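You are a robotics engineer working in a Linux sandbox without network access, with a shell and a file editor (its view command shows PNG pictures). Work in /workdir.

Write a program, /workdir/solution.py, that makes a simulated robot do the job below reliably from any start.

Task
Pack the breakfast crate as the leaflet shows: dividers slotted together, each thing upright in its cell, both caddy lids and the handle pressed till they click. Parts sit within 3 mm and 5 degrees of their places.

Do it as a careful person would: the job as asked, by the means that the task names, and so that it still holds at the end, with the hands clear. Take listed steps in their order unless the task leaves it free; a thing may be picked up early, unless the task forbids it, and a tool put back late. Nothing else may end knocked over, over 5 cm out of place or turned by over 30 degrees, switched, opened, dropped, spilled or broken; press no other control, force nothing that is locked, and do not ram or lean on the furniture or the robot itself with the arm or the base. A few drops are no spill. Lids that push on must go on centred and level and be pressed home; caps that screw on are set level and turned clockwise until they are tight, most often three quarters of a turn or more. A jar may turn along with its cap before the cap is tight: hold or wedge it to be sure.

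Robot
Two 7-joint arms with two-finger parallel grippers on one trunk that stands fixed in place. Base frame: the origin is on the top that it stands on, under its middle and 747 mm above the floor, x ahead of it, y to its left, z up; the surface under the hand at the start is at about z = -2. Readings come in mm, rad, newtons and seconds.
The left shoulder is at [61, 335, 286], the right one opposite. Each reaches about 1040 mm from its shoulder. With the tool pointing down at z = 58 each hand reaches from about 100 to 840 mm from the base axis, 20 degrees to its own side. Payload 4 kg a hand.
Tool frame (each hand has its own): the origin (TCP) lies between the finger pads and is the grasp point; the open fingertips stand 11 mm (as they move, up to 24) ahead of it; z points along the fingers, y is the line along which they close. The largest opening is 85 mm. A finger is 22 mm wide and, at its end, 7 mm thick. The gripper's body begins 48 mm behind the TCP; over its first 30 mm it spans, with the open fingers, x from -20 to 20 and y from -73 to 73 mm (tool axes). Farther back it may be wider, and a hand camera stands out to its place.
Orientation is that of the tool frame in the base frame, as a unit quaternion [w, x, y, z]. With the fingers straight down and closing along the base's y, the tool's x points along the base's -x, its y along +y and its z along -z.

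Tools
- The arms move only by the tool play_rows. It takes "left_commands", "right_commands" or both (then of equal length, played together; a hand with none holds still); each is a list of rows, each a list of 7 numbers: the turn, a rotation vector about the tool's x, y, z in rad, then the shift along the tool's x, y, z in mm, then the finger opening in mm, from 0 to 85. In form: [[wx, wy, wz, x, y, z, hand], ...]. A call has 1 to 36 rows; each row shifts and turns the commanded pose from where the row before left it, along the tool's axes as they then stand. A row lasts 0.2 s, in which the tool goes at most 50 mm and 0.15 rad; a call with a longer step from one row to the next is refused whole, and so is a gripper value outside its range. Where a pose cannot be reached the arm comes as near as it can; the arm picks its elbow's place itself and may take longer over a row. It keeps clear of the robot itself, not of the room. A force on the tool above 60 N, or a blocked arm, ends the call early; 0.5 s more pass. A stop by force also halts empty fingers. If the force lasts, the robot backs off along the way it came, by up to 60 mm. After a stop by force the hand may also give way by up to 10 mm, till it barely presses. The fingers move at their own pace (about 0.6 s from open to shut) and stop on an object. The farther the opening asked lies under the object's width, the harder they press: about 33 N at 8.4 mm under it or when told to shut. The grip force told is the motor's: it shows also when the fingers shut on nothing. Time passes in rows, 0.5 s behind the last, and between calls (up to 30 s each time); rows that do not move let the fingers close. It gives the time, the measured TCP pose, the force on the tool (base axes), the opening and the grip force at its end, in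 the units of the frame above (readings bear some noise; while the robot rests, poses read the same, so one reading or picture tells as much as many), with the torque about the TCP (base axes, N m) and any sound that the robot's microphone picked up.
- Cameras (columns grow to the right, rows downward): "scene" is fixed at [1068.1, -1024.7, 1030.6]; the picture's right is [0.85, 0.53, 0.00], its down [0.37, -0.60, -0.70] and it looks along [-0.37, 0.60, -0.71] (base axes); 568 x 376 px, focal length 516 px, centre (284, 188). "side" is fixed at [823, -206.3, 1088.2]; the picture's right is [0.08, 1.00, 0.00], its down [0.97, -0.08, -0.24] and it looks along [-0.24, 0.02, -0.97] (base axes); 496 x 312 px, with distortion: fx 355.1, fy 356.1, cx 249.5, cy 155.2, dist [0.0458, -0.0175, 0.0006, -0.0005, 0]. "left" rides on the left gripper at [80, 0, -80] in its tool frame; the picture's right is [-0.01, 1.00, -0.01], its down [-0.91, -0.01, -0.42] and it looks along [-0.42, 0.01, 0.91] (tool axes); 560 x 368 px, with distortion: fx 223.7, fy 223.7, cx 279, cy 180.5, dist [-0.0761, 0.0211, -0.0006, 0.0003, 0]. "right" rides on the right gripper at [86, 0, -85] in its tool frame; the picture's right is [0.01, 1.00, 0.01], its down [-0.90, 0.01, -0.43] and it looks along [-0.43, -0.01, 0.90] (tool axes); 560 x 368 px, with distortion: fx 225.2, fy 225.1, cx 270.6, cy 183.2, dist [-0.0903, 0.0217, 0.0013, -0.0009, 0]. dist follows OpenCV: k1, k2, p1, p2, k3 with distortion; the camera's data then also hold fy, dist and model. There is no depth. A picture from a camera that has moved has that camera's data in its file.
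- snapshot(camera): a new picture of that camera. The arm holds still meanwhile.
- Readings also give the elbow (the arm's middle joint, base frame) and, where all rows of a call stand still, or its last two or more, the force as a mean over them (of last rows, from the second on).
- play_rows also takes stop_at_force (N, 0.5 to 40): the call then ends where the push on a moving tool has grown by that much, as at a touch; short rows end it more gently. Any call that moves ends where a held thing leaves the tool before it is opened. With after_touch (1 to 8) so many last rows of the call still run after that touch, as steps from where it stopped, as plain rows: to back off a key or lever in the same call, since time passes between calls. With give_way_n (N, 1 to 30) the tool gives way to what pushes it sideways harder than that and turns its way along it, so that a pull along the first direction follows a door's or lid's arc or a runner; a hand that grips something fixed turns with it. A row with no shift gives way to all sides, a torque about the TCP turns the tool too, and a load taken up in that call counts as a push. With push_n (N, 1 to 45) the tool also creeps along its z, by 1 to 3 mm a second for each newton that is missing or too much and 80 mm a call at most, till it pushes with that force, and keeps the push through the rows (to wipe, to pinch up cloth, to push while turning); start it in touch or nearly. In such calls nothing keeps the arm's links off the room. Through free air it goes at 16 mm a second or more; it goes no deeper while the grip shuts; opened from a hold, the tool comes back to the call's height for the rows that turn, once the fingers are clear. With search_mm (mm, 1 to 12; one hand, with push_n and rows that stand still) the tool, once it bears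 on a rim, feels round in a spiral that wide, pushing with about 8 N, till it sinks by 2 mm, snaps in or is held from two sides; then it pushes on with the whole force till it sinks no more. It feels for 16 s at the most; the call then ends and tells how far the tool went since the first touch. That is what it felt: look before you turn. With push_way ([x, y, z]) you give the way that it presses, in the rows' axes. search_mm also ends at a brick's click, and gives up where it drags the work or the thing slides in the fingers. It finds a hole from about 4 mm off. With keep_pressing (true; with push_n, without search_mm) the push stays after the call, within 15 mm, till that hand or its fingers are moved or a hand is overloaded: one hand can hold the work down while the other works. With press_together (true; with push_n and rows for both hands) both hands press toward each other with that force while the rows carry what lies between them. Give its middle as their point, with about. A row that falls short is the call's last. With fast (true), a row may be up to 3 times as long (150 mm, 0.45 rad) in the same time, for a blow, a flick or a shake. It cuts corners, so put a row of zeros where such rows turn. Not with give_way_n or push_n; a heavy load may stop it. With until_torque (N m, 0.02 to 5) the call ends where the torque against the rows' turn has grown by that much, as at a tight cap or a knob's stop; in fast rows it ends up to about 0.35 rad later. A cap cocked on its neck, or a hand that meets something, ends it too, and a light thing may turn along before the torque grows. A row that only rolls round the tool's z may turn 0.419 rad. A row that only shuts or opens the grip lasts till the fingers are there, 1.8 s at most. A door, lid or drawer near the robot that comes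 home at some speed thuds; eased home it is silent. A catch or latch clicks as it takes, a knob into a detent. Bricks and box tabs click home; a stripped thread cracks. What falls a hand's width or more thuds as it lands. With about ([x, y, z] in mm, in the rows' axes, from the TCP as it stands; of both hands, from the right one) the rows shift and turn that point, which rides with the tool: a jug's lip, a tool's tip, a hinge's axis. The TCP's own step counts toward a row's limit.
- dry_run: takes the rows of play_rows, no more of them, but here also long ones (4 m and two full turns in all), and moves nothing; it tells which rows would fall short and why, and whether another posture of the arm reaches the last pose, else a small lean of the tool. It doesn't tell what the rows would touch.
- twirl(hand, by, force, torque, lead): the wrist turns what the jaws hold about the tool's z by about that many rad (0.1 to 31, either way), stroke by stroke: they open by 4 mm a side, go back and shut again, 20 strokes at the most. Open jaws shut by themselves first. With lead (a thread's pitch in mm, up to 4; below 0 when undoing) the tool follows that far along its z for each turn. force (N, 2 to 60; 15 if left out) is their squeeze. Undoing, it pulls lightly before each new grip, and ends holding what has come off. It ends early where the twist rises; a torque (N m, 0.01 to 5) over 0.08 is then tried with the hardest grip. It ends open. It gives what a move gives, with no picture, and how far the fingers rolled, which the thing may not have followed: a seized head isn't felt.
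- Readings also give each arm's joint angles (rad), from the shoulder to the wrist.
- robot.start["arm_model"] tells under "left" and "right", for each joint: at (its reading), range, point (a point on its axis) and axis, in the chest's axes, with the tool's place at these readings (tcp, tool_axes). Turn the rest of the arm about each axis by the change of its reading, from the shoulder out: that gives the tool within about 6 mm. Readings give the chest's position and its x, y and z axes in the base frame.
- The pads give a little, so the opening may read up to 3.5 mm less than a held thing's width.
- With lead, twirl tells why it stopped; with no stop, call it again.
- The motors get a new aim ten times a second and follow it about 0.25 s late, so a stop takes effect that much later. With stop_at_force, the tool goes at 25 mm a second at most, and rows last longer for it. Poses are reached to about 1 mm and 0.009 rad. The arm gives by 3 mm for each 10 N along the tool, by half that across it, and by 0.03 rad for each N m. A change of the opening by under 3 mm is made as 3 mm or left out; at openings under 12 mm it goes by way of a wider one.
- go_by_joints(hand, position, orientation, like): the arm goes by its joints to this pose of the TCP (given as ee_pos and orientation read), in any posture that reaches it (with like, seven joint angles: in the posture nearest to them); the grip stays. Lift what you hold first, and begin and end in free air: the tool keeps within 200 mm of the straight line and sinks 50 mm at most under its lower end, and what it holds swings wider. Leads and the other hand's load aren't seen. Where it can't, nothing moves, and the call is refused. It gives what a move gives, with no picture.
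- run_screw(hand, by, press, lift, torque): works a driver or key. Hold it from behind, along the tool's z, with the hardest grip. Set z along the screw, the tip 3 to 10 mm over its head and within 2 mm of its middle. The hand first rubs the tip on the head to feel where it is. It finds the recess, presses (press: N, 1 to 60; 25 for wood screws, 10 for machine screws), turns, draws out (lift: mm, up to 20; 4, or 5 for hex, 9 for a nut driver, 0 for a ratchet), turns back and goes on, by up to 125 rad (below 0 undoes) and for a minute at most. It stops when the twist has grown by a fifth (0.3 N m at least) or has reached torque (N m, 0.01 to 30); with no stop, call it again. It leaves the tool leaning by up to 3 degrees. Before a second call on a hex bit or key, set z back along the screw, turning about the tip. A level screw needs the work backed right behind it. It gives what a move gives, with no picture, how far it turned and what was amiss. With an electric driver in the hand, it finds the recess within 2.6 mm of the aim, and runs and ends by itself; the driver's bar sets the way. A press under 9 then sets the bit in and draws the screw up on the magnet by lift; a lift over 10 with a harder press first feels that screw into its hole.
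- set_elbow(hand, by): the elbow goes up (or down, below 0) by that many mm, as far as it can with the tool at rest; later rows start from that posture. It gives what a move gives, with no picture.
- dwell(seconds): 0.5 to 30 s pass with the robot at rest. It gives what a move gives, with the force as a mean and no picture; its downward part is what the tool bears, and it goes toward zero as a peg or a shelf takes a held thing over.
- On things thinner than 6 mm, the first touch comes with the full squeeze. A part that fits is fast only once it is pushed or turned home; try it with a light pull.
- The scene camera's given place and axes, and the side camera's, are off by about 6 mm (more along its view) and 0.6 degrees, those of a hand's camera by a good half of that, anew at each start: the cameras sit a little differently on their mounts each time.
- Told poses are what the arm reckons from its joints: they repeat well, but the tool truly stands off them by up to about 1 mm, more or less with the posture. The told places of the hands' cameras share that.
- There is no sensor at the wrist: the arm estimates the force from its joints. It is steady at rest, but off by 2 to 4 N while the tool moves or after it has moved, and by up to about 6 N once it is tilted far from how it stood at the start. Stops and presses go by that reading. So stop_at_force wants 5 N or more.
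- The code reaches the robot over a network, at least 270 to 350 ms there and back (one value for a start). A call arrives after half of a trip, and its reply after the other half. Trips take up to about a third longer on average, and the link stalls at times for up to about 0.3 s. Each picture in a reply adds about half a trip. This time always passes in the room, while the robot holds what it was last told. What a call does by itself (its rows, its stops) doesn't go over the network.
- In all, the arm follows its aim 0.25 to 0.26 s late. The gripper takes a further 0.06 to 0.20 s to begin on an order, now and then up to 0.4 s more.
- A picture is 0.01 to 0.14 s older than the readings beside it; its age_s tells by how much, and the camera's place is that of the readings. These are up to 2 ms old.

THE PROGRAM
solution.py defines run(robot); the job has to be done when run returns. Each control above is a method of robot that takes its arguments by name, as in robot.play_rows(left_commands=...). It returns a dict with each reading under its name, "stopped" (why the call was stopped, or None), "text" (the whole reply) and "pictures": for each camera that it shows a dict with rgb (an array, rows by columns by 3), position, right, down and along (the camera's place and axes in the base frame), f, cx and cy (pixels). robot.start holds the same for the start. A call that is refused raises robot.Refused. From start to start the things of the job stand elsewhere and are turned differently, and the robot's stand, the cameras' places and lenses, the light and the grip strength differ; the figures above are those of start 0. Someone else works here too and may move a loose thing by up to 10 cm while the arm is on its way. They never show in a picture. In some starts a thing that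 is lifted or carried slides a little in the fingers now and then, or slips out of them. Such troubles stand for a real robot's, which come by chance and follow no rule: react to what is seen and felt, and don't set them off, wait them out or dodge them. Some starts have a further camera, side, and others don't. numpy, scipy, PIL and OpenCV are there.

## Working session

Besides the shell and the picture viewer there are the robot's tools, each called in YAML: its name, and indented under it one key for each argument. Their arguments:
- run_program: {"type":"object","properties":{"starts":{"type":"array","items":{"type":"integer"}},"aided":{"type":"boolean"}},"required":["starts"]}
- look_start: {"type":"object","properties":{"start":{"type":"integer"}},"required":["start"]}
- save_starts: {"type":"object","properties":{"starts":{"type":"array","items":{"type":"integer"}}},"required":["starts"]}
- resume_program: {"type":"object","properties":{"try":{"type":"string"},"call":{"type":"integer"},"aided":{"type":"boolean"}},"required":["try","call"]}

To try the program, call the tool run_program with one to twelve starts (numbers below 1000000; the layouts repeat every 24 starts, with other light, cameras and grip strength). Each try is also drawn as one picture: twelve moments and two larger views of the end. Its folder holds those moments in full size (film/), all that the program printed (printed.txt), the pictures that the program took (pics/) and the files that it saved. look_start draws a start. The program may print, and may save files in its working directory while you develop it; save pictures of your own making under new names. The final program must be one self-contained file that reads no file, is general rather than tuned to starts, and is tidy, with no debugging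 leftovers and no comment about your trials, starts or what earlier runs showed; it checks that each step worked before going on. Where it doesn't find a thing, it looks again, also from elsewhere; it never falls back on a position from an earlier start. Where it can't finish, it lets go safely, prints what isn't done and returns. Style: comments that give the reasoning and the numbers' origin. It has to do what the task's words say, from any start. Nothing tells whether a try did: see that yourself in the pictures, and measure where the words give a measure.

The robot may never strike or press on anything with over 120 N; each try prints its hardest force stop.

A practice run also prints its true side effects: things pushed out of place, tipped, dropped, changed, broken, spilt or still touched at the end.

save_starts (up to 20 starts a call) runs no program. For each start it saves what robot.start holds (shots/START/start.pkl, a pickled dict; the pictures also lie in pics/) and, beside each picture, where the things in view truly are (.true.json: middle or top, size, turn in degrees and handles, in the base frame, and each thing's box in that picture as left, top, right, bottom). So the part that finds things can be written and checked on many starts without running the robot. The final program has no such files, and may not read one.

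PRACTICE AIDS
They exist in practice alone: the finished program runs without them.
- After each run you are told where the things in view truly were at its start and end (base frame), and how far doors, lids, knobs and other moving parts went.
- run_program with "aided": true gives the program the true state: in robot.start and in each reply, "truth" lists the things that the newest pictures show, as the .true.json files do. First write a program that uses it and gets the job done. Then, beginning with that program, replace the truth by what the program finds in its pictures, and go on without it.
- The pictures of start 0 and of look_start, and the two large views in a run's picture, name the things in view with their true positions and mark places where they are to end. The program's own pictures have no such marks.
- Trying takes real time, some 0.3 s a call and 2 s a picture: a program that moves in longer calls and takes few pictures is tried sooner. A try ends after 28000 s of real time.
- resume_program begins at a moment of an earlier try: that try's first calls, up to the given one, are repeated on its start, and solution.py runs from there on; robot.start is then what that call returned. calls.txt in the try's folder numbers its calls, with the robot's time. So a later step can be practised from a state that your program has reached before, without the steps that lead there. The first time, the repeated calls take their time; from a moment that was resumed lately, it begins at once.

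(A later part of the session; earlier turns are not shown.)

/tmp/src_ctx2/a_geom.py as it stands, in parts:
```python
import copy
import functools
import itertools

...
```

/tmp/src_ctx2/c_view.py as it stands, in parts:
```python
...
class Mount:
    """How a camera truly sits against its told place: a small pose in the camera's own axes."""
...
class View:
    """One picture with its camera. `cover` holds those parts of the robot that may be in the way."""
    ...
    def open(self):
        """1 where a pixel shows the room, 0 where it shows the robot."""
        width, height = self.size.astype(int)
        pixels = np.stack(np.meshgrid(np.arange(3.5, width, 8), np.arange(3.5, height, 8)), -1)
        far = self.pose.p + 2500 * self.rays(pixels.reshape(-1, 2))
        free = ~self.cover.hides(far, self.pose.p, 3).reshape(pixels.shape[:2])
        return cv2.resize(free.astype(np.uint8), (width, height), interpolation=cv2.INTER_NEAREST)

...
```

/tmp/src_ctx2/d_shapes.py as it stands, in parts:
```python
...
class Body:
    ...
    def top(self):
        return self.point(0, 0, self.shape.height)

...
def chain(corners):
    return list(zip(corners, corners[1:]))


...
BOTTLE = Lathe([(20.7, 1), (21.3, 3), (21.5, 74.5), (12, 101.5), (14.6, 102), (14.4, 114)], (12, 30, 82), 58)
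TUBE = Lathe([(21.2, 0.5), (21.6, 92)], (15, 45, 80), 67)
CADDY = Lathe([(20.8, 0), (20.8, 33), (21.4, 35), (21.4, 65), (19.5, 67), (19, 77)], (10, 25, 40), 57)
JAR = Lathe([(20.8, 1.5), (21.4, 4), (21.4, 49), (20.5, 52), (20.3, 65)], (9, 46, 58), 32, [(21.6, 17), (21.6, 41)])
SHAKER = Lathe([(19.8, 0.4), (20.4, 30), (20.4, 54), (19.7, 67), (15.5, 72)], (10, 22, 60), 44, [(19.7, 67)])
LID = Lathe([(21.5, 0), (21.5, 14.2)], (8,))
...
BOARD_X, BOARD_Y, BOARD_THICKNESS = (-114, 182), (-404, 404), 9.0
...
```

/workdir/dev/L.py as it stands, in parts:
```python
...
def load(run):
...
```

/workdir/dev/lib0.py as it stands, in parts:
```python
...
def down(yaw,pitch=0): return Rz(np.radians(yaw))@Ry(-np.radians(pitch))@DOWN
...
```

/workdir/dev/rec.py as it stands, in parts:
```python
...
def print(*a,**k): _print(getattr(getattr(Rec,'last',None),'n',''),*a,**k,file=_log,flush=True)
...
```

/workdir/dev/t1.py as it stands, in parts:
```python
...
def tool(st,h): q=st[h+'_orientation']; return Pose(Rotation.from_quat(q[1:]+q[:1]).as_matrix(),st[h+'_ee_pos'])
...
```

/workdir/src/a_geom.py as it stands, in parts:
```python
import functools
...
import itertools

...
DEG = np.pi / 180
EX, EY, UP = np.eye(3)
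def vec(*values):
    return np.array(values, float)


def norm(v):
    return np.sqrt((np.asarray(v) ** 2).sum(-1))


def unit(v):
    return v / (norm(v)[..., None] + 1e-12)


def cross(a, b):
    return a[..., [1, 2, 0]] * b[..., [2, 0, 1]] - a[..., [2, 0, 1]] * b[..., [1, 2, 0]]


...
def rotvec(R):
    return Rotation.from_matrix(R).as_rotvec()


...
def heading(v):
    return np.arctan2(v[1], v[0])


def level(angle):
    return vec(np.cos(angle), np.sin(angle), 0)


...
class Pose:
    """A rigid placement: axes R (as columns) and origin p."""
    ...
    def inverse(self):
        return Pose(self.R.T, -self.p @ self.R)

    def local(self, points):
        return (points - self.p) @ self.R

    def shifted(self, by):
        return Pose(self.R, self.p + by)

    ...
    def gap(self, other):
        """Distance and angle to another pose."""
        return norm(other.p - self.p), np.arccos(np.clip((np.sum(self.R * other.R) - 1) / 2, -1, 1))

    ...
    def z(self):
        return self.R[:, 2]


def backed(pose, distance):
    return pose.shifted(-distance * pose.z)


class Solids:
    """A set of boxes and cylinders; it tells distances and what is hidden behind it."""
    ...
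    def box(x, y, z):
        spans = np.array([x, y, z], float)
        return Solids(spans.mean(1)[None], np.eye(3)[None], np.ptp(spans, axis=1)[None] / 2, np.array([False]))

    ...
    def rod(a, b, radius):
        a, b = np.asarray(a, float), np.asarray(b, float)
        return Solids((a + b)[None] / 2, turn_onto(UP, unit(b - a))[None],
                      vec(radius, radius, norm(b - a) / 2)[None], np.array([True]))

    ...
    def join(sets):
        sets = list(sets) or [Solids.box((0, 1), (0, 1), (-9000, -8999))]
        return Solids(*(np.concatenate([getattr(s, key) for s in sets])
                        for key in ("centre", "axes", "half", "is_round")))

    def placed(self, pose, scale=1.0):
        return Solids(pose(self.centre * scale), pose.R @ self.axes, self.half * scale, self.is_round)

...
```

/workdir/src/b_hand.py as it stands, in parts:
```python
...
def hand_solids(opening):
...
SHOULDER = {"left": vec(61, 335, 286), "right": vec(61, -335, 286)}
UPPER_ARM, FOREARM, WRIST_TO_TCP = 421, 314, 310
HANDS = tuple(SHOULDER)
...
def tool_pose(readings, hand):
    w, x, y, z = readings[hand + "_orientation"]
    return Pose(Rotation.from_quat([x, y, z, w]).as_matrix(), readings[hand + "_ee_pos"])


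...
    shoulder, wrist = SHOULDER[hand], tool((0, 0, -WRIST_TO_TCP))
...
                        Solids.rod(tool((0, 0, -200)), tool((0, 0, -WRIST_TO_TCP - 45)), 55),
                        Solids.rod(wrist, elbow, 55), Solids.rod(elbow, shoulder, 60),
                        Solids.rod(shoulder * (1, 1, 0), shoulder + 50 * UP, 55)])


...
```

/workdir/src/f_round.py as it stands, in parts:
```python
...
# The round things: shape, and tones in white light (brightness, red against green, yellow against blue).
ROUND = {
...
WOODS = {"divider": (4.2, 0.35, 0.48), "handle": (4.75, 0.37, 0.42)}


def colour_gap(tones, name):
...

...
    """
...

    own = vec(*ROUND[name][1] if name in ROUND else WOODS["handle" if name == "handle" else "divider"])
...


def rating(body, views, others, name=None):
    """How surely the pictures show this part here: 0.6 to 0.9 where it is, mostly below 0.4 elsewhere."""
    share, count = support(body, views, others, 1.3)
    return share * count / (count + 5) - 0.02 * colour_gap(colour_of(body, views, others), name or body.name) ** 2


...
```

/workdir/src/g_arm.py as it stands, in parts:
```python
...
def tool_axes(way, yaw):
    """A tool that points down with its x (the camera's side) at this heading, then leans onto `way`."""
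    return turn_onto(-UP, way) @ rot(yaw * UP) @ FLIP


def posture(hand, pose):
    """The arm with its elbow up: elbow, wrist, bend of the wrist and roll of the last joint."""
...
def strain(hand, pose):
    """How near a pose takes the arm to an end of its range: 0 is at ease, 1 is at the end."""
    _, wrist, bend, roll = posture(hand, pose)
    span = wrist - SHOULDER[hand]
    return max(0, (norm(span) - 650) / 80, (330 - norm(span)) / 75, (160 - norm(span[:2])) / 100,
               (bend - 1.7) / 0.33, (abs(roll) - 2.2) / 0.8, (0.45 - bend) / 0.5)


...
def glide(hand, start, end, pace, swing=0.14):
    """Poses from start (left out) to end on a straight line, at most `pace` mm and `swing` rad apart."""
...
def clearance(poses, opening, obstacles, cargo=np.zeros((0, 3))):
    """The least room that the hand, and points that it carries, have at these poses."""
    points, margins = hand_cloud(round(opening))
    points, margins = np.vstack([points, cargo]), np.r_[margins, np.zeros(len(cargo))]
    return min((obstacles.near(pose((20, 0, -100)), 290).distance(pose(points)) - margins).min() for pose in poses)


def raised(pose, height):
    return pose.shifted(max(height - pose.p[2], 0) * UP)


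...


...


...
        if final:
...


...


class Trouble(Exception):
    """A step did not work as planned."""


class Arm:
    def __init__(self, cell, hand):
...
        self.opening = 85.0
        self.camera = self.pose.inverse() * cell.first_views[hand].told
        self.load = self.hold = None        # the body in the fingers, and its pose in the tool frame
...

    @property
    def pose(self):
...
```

View /workdir/v/a.png

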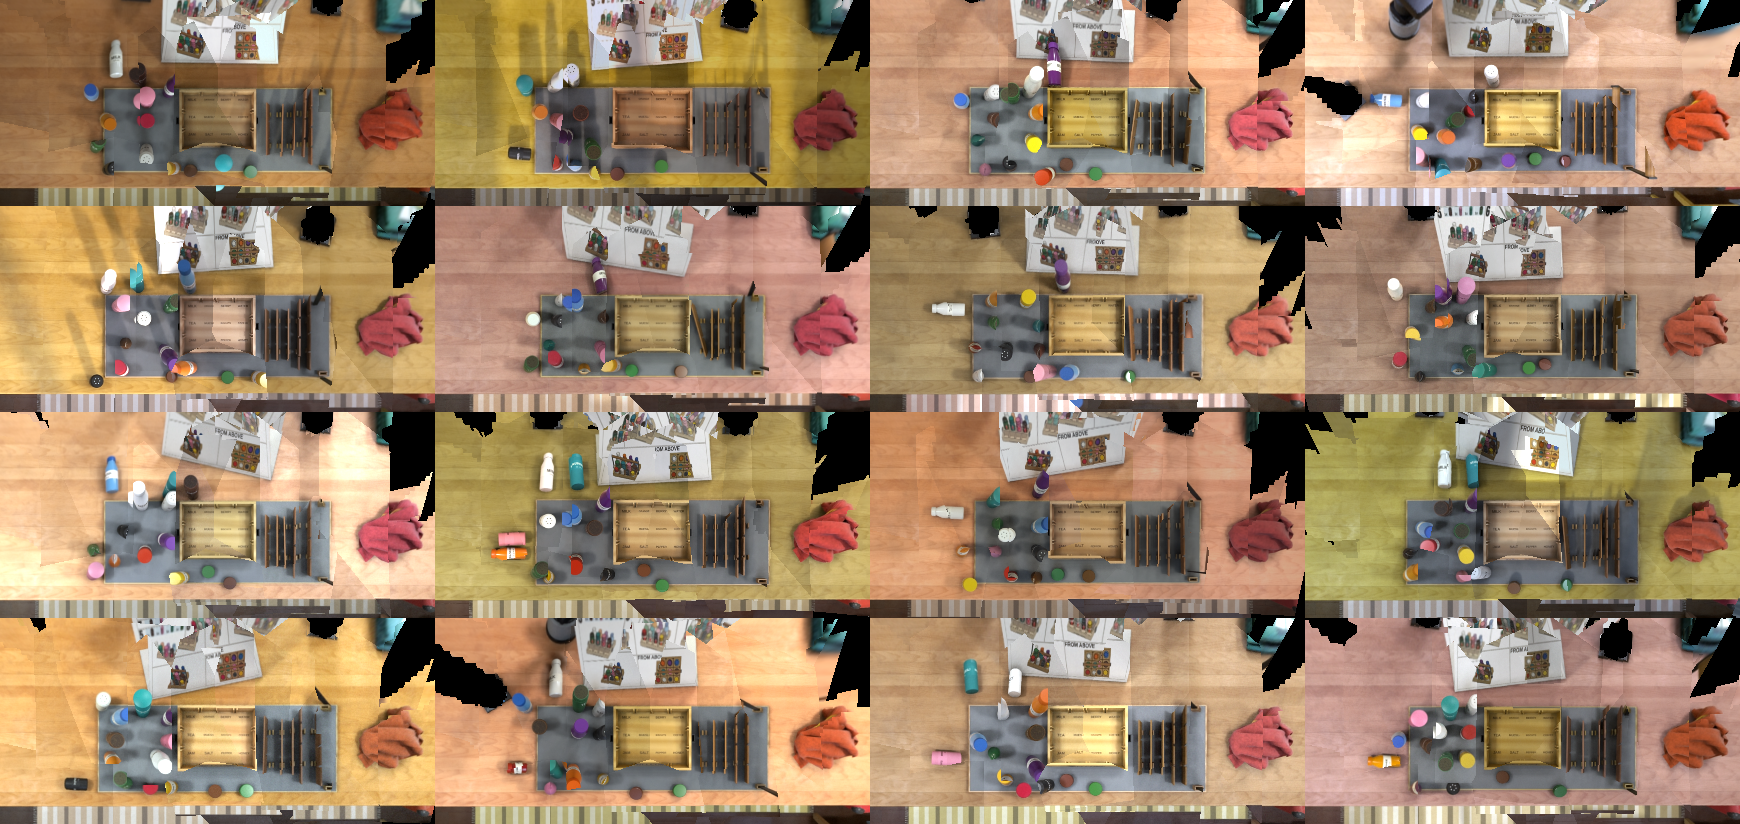

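```bash
cd /workdir && cp -r src /tmp/src_ctx2 && python - <<'EOF'
import re
def sub(path, old, new):
    s=open(path).read(); assert old in s,(path,old); open(path,'w').write(s.replace(old,new))
f='src/f_round.py'
s=open(f).read()
a=s.index('ROUND = {'); b=s.index('WOODS =')
s=s[:a]+'''ROUND = {
    "milk": (BOTTLE, (5.4, 0, 0)), "orange juice": (BOTTLE, (4.8, 0.54, 0.82)),
    "berry juice": (BOTTLE, (4.6, 0.39, -0.21)), "water": (BOTTLE, (4.9, -0.28, -0.35)),
    "tea": (CADDY, (4.35, -0.39, 0.16)), "muesli": (TUBE, (4.7, -0.68, -0.28)),
    "biscuits": (TUBE, (5.1, 0.43, 0.04)), "coffee": (CADDY, (4.25, 0.28, 0.3)),
    "tea lid": (LID, (4.8, -0.43, 0.15)), "coffee lid": (LID, (4.7, 0.31, 0.28)),
    "jam": (JAR, (4.5, 0.93, 0.37)), "salt": (SHAKER, (5.35, 0, 0)),
    "pepper": (SHAKER, (4.2, 0, 0)), "honey": (JAR, (4.9, 0.19, 0.86))}
'''+s[b:]
a=s.index('def colour_gap'); b=s.index('def rating')
s=s[:a]+'''def colour_gap(tones, name):
    """How far tones lie from a thing's own, in units of their usual spread.

    Sheen halves or doubles a colour's strength but leaves its hue, so strong colours count by hue alone.
    """
    def scaled(t):
        return np.r_[t[0] / 0.25, t[1:] / np.hypot(0.5, norm(t[1:])) / 0.15]

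    own = vec(*ROUND[name][1] if name in ROUND else WOODS["handle" if name == "handle" else "divider"])
    return 1.5 if tones is None else norm(scaled(tones) - scaled(own))


'''+s[b:]
s=re.sub(r'\bcrate\b','board',s)
open(f,'w').write(s)

f='src/b_hand.py'
s=open(f).read()
a=s.index('def arm_solids')
s=s[:a]+'''def arm_solids(hand, tool, elbow, opening):
    shoulder, wrist = SHOULDER[hand], tool((0, 0, -WRIST_TO_TCP))
    return Solids.join([hand_solids(np.clip(opening, 0, 85)).placed(tool),
                        Solids.rod(tool((0, 0, -200)), tool((0, 0, -WRIST_TO_TCP - 45)), 55),
                        Solids.rod(wrist, elbow, 55), Solids.rod(elbow, shoulder, 60),
                        Solids.rod(shoulder * (1, 1, 0), shoulder + 50 * UP, 55)])


def robot_solids(readings, hands=HANDS):
    return Solids.join(arm_solids(hand, tool_pose(readings, hand), vec(*readings[hand + "_elbow"]),
                                  readings[hand + "_gripper_width"]) for hand in hands)


'''
open(f,'w').write(s)

f='src/g_arm.py'
s=open(f).read()
a=s.index('class Trouble')
s=s[:a]+'''def planned_solids(hand, pose):
    return arm_solids(hand, pose, posture(hand, pose)[0], 85)


def arm_room(hand, pose, solids):
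    """The room between some solids and the forearm, whose radius is 55 mm."""
    return solids.distance(np.linspace(*posture(hand, pose)[:2], 6)).min() - 55


def best_first(options, deduction):
    """Yields (merit, option) from the best down. The costly deduction is worked out only where it matters."""
    queue = [(-merit, k, False, option) for k, (merit, option) in enumerate(options)]
    heapq.heapify(queue)
    while queue:
        cost, k, final, option = heapq.heappop(queue)
        if final:
            yield -cost, option
        elif (extra := deduction(option)) < np.inf:
            heapq.heappush(queue, (cost + extra, k, True, option))


def alike(a, b):
    """Two tool poses of which one won't do where the other didn't."""
    distance, angle = a.gap(b)
    return distance < 25 and angle < 25 * DEG


class Trouble(Exception):
    """A step did not work as planned."""


class Arm:
    def __init__(self, cell, hand):
        self.cell, self.hand, self.side = cell, hand, np.sign(SHOULDER[hand][1])
        self.opening = 85.0
        self.camera = self.pose.inverse() * cell.first_views[hand].told
        self.load = self.hold = None        # the body in the fingers, and its pose in the tool frame
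        self.least_width = 0.0              # fingers that come closer than this have lost their load

    @property
    def pose(self):
        return tool_pose(self.cell.readings, self.hand)

    @property
    def width(self):
        return self.cell.readings[self.hand + "_gripper_width"]

    @property
    def force(self):  #DBG
        return vec(*self.cell.readings[self.hand + "_ft_force"])  #DBG

    @property  #DBG
    def other(self):
        return self.cell.arms[HANDS[self.hand == HANDS[0]]]

    @property
    def solids(self):
        return robot_solids(self.cell.readings, [self.hand])

    @property
    def cargo(self):
        return self.hold(self.load.shape.cloud * self.load.scale) if self.load else np.zeros((0, 3))

    def take_up(self, body):
        # A part may slide onto a neck that is 5 mm narrower; the thinnest part is 4 mm thick.
        self.load, self.hold, self.least_width = body, self.pose.inverse() * body.pose, max(self.width - 7, 2)

    def route(self, corners, pace, swing=0.14):
        """Poses a row apart. The arm lags its aim, so it rests for a row at each corner so as not to cut it."""
        poses = []
        for a, b in chain([self.pose, *corners]):
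            poses += [a] + glide(self.hand, a, b, pace, swing)
        return poses[1:]

    def rows(self, poses):
        return {self.hand + "_commands": [[*map(float, (*rotvec(a.R.T @ b.R), *a.local(b.p), self.opening))]
                                          for a, b in chain([self.pose] + poses)]}

    def can(self, corners):
        try:
            text = self.cell.robot.dry_run(**self.rows(self.route(corners, 400, 0.7)))["text"]
        except self.cell.robot.Refused:
            return False
        if "every row is in reach" not in text: print("   dry", self.hand, text[:300])  #DBG
        return "every row is in reach" in text

    def play(self, poses, **options):
        """Plays one call's worth of poses. Returns why it was stopped, if it was."""
        return self.cell.call("play_rows", **self.rows(poses), **options)["stopped"]

    def go(self, corners, pace, **options):
        poses = self.route(corners, pace)
        for first in range(0, len(poses), 36):
            if stopped := self.play(poses[first:first + 36], **options):
                return stopped

    def settle(self, pose):
        """Rows count from the measured pose, so going to a pose again takes out what was left over."""
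        for _ in range(2):
            distance, angle = pose.gap(self.pose)
            if (distance > 0.4 or angle > 0.3 * DEG) and (stopped := self.go([pose], 20)):
                raise Trouble(stopped)

    def feel_to(self, pose):
        """Goes slowly and stops at a touch: 9 N, twice the force's error. Returns whether there was one."""
        return bool(self.go([pose], 5, stop_at_force=9))

    def touch_down(self, pose):
        """Lowers to the pose and a little further, till the tool bears on something and stays behind its aim."""
        for depth in (4, 8, 12, 16):
            goal = pose.shifted(-depth * UP)
            if self.feel_to(goal) or self.pose.p[2] - goal.p[2] > 1.5:
                return

    def rise(self, height, pace=15):
        self.go([self.pose.shifted(height * UP)], pace)

    def grip(self, opening):
        if opening != self.opening:
            self.opening = float(np.clip(opening, 0, 85))
            self.play([self.pose])

    def let_go(self, opening, back=60):
        self.load = None
        self.grip(opening)
        self.go([backed(self.pose, back)], 15)

    def ways_to(self, goal):
        """Clear ways to a pose, the lowest first: straight, over the top, or in a bow round the shoulder."""
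        start, cargo = self.pose, self.cargo
        known = Solids.join([self.cell.obstacles(self.load), self.other.solids])
        # Things may have been moved unseen, so a longer way stays above the tallest of them everywhere.
        aloft = Solids.join([known, self.cell.layer(BOTTLE.height - 6)]) if norm((goal.p - start.p)[:2]) > 30 else known

        def clear(corners, obstacles, margin):
            poses = [pose for a, b in chain(corners) for pose in glide(self.hand, a, b, 20, 0.15)]
            return all(strain(self.hand, pose) < 1.1 and clearance([pose], self.opening, obstacles, cargo) > margin
                       for pose in poses)

        tight = [min(clearance([pose], self.opening, known, cargo) - 1, 4) for pose in (start, goal)]
        if clear([start, goal], aloft, 18) or alike(start, goal) and clear([start, goal], known, min(tight)):
            yield [goal]
        low = min(start.p[2], goal.p[2])
        for bow, height in itertools.product((0, 120, 240), low + vec(0, 25, 50, 80, 120, 170, 230, 300)):
            over = [raised(start, height), raised(goal, height)]
            if bow:
                poses = glide(self.hand, *over, 20)
                middle = poses[len(poses) // 2]
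                over.insert(1, middle.shifted(bow * level(heading(middle.p - SHOULDER[self.hand]))))
            if clear(over, aloft, 18) and clear([start, over[0]], known, tight[0]) \\
                    and clear([over[-1], goal], known, tight[1]):
                yield [b for a, b in chain([start, *over, goal]) if max(a.gap(b)) > 1e-3]

    def travel(self, goal, then=()):
        """Goes through free air to a pose from which the poses `then` are in reach too. Returns whether it could."""
        while True:
            for corners in itertools.islice(self.ways_to(goal), 0, 7, 3):
                if self.can([*corners, *then]):
                    if stopped := self.go(corners, 40):
                        raise Trouble(stopped)
                    return True
            if not self.unwind():
                print("   no way", self.hand, goal.p.round(), goal.z.round(2))  #DBG
                return False

    def unwind(self):
        """The elbow drifts round as the arm works; this brings it back on top. Returns whether it did."""
        def wound():
            return abs(self.cell.readings[self.hand + "_joint angles"][2]) > 0.5

        pose = raised(self.pose, 340)
        if not wound() or strain(self.hand, pose) > 0.9 or clearance([pose], 85, self.other.solids) < 30:
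            return False
        _, wrist, bend, roll = posture(self.hand, pose)
        like = [-self.side * heading(wrist - SHOULDER[self.hand]), 0.4, 0, 1.4, 0, bend, -self.side * roll]
        self.go([pose], 40)
        try:
            self.cell.call("go_by_joints", hand=self.hand, position=pose.p.tolist(), like=[*map(float, like)],
                           orientation=np.roll(Rotation.from_matrix(pose.R).as_quat(), 1).tolist())
        except self.cell.robot.Refused:
            return False
        return not wound()

    def park(self):
        """Out to the arm's own side, high above everything. Returns whether it went."""
        out = vec(300, 170 * self.side, 80)
        pose = Pose(tool_axes(-UP, heading(out)), SHOULDER[self.hand] + out)
        went = not self.load and not alike(pose, self.pose) and self.travel(pose)
        if went:
            self.unwind()
        return went

    def reach(self, goal, then):
        """Like travel, but the other arm makes way where it has to."""
        other = self.other.solids
        if min(clearance([goal, *then], 85, other, self.cargo), arm_room(self.hand, goal, other)) < 25:
            self.other.park()
        return self.travel(goal, then) or self.other.park() and self.travel(goal, then)

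    def viewpoint(self, eye, target, yaw):
        """The tool's pose that puts its camera at `eye`, aimed at `target`, the tool's x about at `yaw`."""
        along = unit(target - eye)
        right = unit(cross(along, level(yaw)))
        return Pose(np.array([right, cross(along, right), along]).T, eye) * self.camera.inverse()

    def take_post(self, options, keep_off=None):
        """Takes the open hand to the best of some (merit, pose) that it reaches with ease. Returns whether it could."""
        arms = Solids.join([self.other.solids, keep_off or self.other.solids])
        obstacles = Solids.join([self.cell.obstacles(), arms])

        def deduction(pose):
            effort = strain(self.hand, pose)
            if effort > 0.85 or arm_room(self.hand, pose, arms) < 30 or clearance([pose], 85, obstacles) < 30:
                return np.inf
            return 20 * max(0, effort - 0.45)

        tried = []
        for _, pose in best_first(options, deduction):
            if not any(alike(pose, other) for other in tried):
                if pose.gap(self.pose) < (3, 0) or self.travel(pose):
                    self.grip(85)
                    return True
                tried.append(pose)
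            if len(tried) == 4:
                break
        return False

    def face(self, eye, target, yaw):
        """Takes the camera to that viewpoint or near it."""
        steps = range(-200, 201, 40)
        return self.take_post((-np.hypot(dx, dy) / 50 - abs(turn) / 30,
                               self.viewpoint(eye + (dx, dy, 0), target, yaw + turn * DEG))
                              for dx, dy, turn in itertools.product(steps, steps, range(-60, 61, 30)))

    def look(self):
        return self.cell.snapshot(self.hand)


class Cell:
    """The robot, and what it knows of the table."""

    def __init__(self, robot):
        self.robot, self.readings = robot, robot.start
        self.mounts = {name: Mount() for name in robot.start["pictures"]}
        self.first_views = {name: View(picture, self.mounts[name], robot_solids(self.readings))
                            for name, picture in robot.start["pictures"].items()}
        self.arms = {hand: Arm(self, hand) for hand in HANDS}
        self.crate = self.leaflet = None
        self.board = None       # the crate as it stood at first, which gives the board's frame
        self.bodies = {}        # the parts whose places are known, by name
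        self.lost = {}          # where the parts were last that have yet to be looked for
        self.packed = set()     # the names of the parts in the crate
        self.clicks = 0

    def call(self, name, **arguments):
        self.readings = getattr(self.robot, name)(**arguments)
        self.clicks += any(sound in str(self.readings.get("heard")) for sound in ("snap", "click"))
        for arm in self.arms.values():
            if arm.load:
                arm.load.pose = arm.pose * arm.hold
                if arm.width < arm.least_width:
                    self.lose(arm.load)
                    raise Trouble("it slipped out of the fingers")
        return self.readings

    def snapshot(self, camera):
        picture = self.robot.snapshot(camera=camera)["pictures"][camera]
        return View(picture, self.mounts[camera], robot_solids(self.readings))

    def lose(self, body):
        self.lost[body.name] = self.bodies.pop(body.name)
        self.packed.discard(body.name)
        for arm in self.arms.values():
            if arm.load is body:
                arm.load = None

    def known(self, *but):
        return [body for body in (self.crate, self.leaflet, *self.bodies.values()) if body and body not in but]

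    def around(self, *but):
        """What may hide a thing from a camera."""
        return Solids.join(body.solids for body in self.known(*but))

    def layer(self, height):
        """All the space up to a height over the board."""
        return Solids.box((-2000, 2000), (-2000, 2000), (-500, height)).placed(self.board.pose, self.board.scale)

    def obstacles(self, *but):
        """What a hand may run into. Before the first look round, that is all up to the handle's height."""
        posts = [Solids.rod((0, 0, 0), (0, 0, 900), 30), Solids.rod((0, 0, 0), (0, 0, 20), 55)]
        posts += [Solids.rod(shoulder * (1, 1, 0), shoulder, 55) for shoulder in SHOULDER.values()]
        return Solids.join([self.around(*but), *posts, self.layer(-BOARD_THICKNESS if self.leaflet else 135),
                            Solids.box(BOARD_X, BOARD_Y, (-50, 0)).placed(self.board.pose, self.board.scale)])
'''
open(f,'w').write(s)
sub('src/a_geom.py','import copy\nimport functools\n','import functools\nimport heapq\n')
EOF
grep -n "board" src/f_round.py | head -40
```

```text
3:def ground(board, points):
4:    """The height of the board, or beside it of the table, under the points."""
5:    return board.pose.p[2] - BOARD_THICKNESS * board.scale * (norm(past_board(board, points)) > 0)
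8:def past_board(board, points):
9:    """The level way from the board's edge out to each point; zero over the board."""
10:    local = board.pose.local(points)
11:    low, high = board.scale * np.array([BOARD_X, BOARD_Y, (-1e4, 1e4)]).T
12:    return (local - np.clip(local, low, high)) @ board.pose.R.T
78:def on_table(board, points):
79:    """Those of the points that lie over the table, put down onto it or the board."""
80:    x = board.pose.local(points)[:, 0]
82:    points[:, 2] = ground(board, points)
86:def standing_guesses(shape, board, views, middle, reach, most):
87:    feet = on_table(board, disc(middle, reach, (2.5, 2.5)))
89:    if shape is LID:        # a lid that is partly on the board slopes from its edge down to the table
90:        out = past_board(board, feet)
94:    radius, height = board.scale * shape.profile[-2 if shape is SHAKER else -1]
99:def fallen_guesses(board, leaflet, views, middle, reach, most):
101:    radius = 21 * board.scale
104:        spots = on_table(board, disc(middle, reach, (14, 2.5), angle))
119:def find_leaflet(board, views):
120:    """The leaflet stands on the table behind the board; it is looked for at all turns up to 24 degrees."""
123:        guess = Body("leaflet", LEAFLET, Pose(board.pose.R @ rot(angle * UP), board.point(-230, -20, -6)), 1.0)
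232:def find_round(names, board, leaflet, views, middle, reach, known):
255:        for _, pose in standing_guesses(shape, board, views, middle, reach, 8):
256:            around = ground(board, pose.p + 15 * np.array([level(a) for a in range(6)]))
257:            for z in {pose.p[2]} if shape is LID else set(around):      # at the board's edge: on it or beside it
258:                body = Body("", shape, Pose(pose.R, (*pose.p[:2], z)), board.scale)
264:        guesses = [pose for _, pose in fallen_guesses(board, leaflet, views, middle, reach, 30)]
266:            fallen += [settle_fallen(shape, pose, board.scale, best_views(views, pose.p, 4), others)
287:def find_bars(shapes, board, views, middle, reach, known):
289:    scale, kinds = board.scale, list(dict.fromkeys(shapes))
292:    guesses = [guess for z in board.pose.p[2] + height * scale - vec(0, BOARD_THICKNESS)
```

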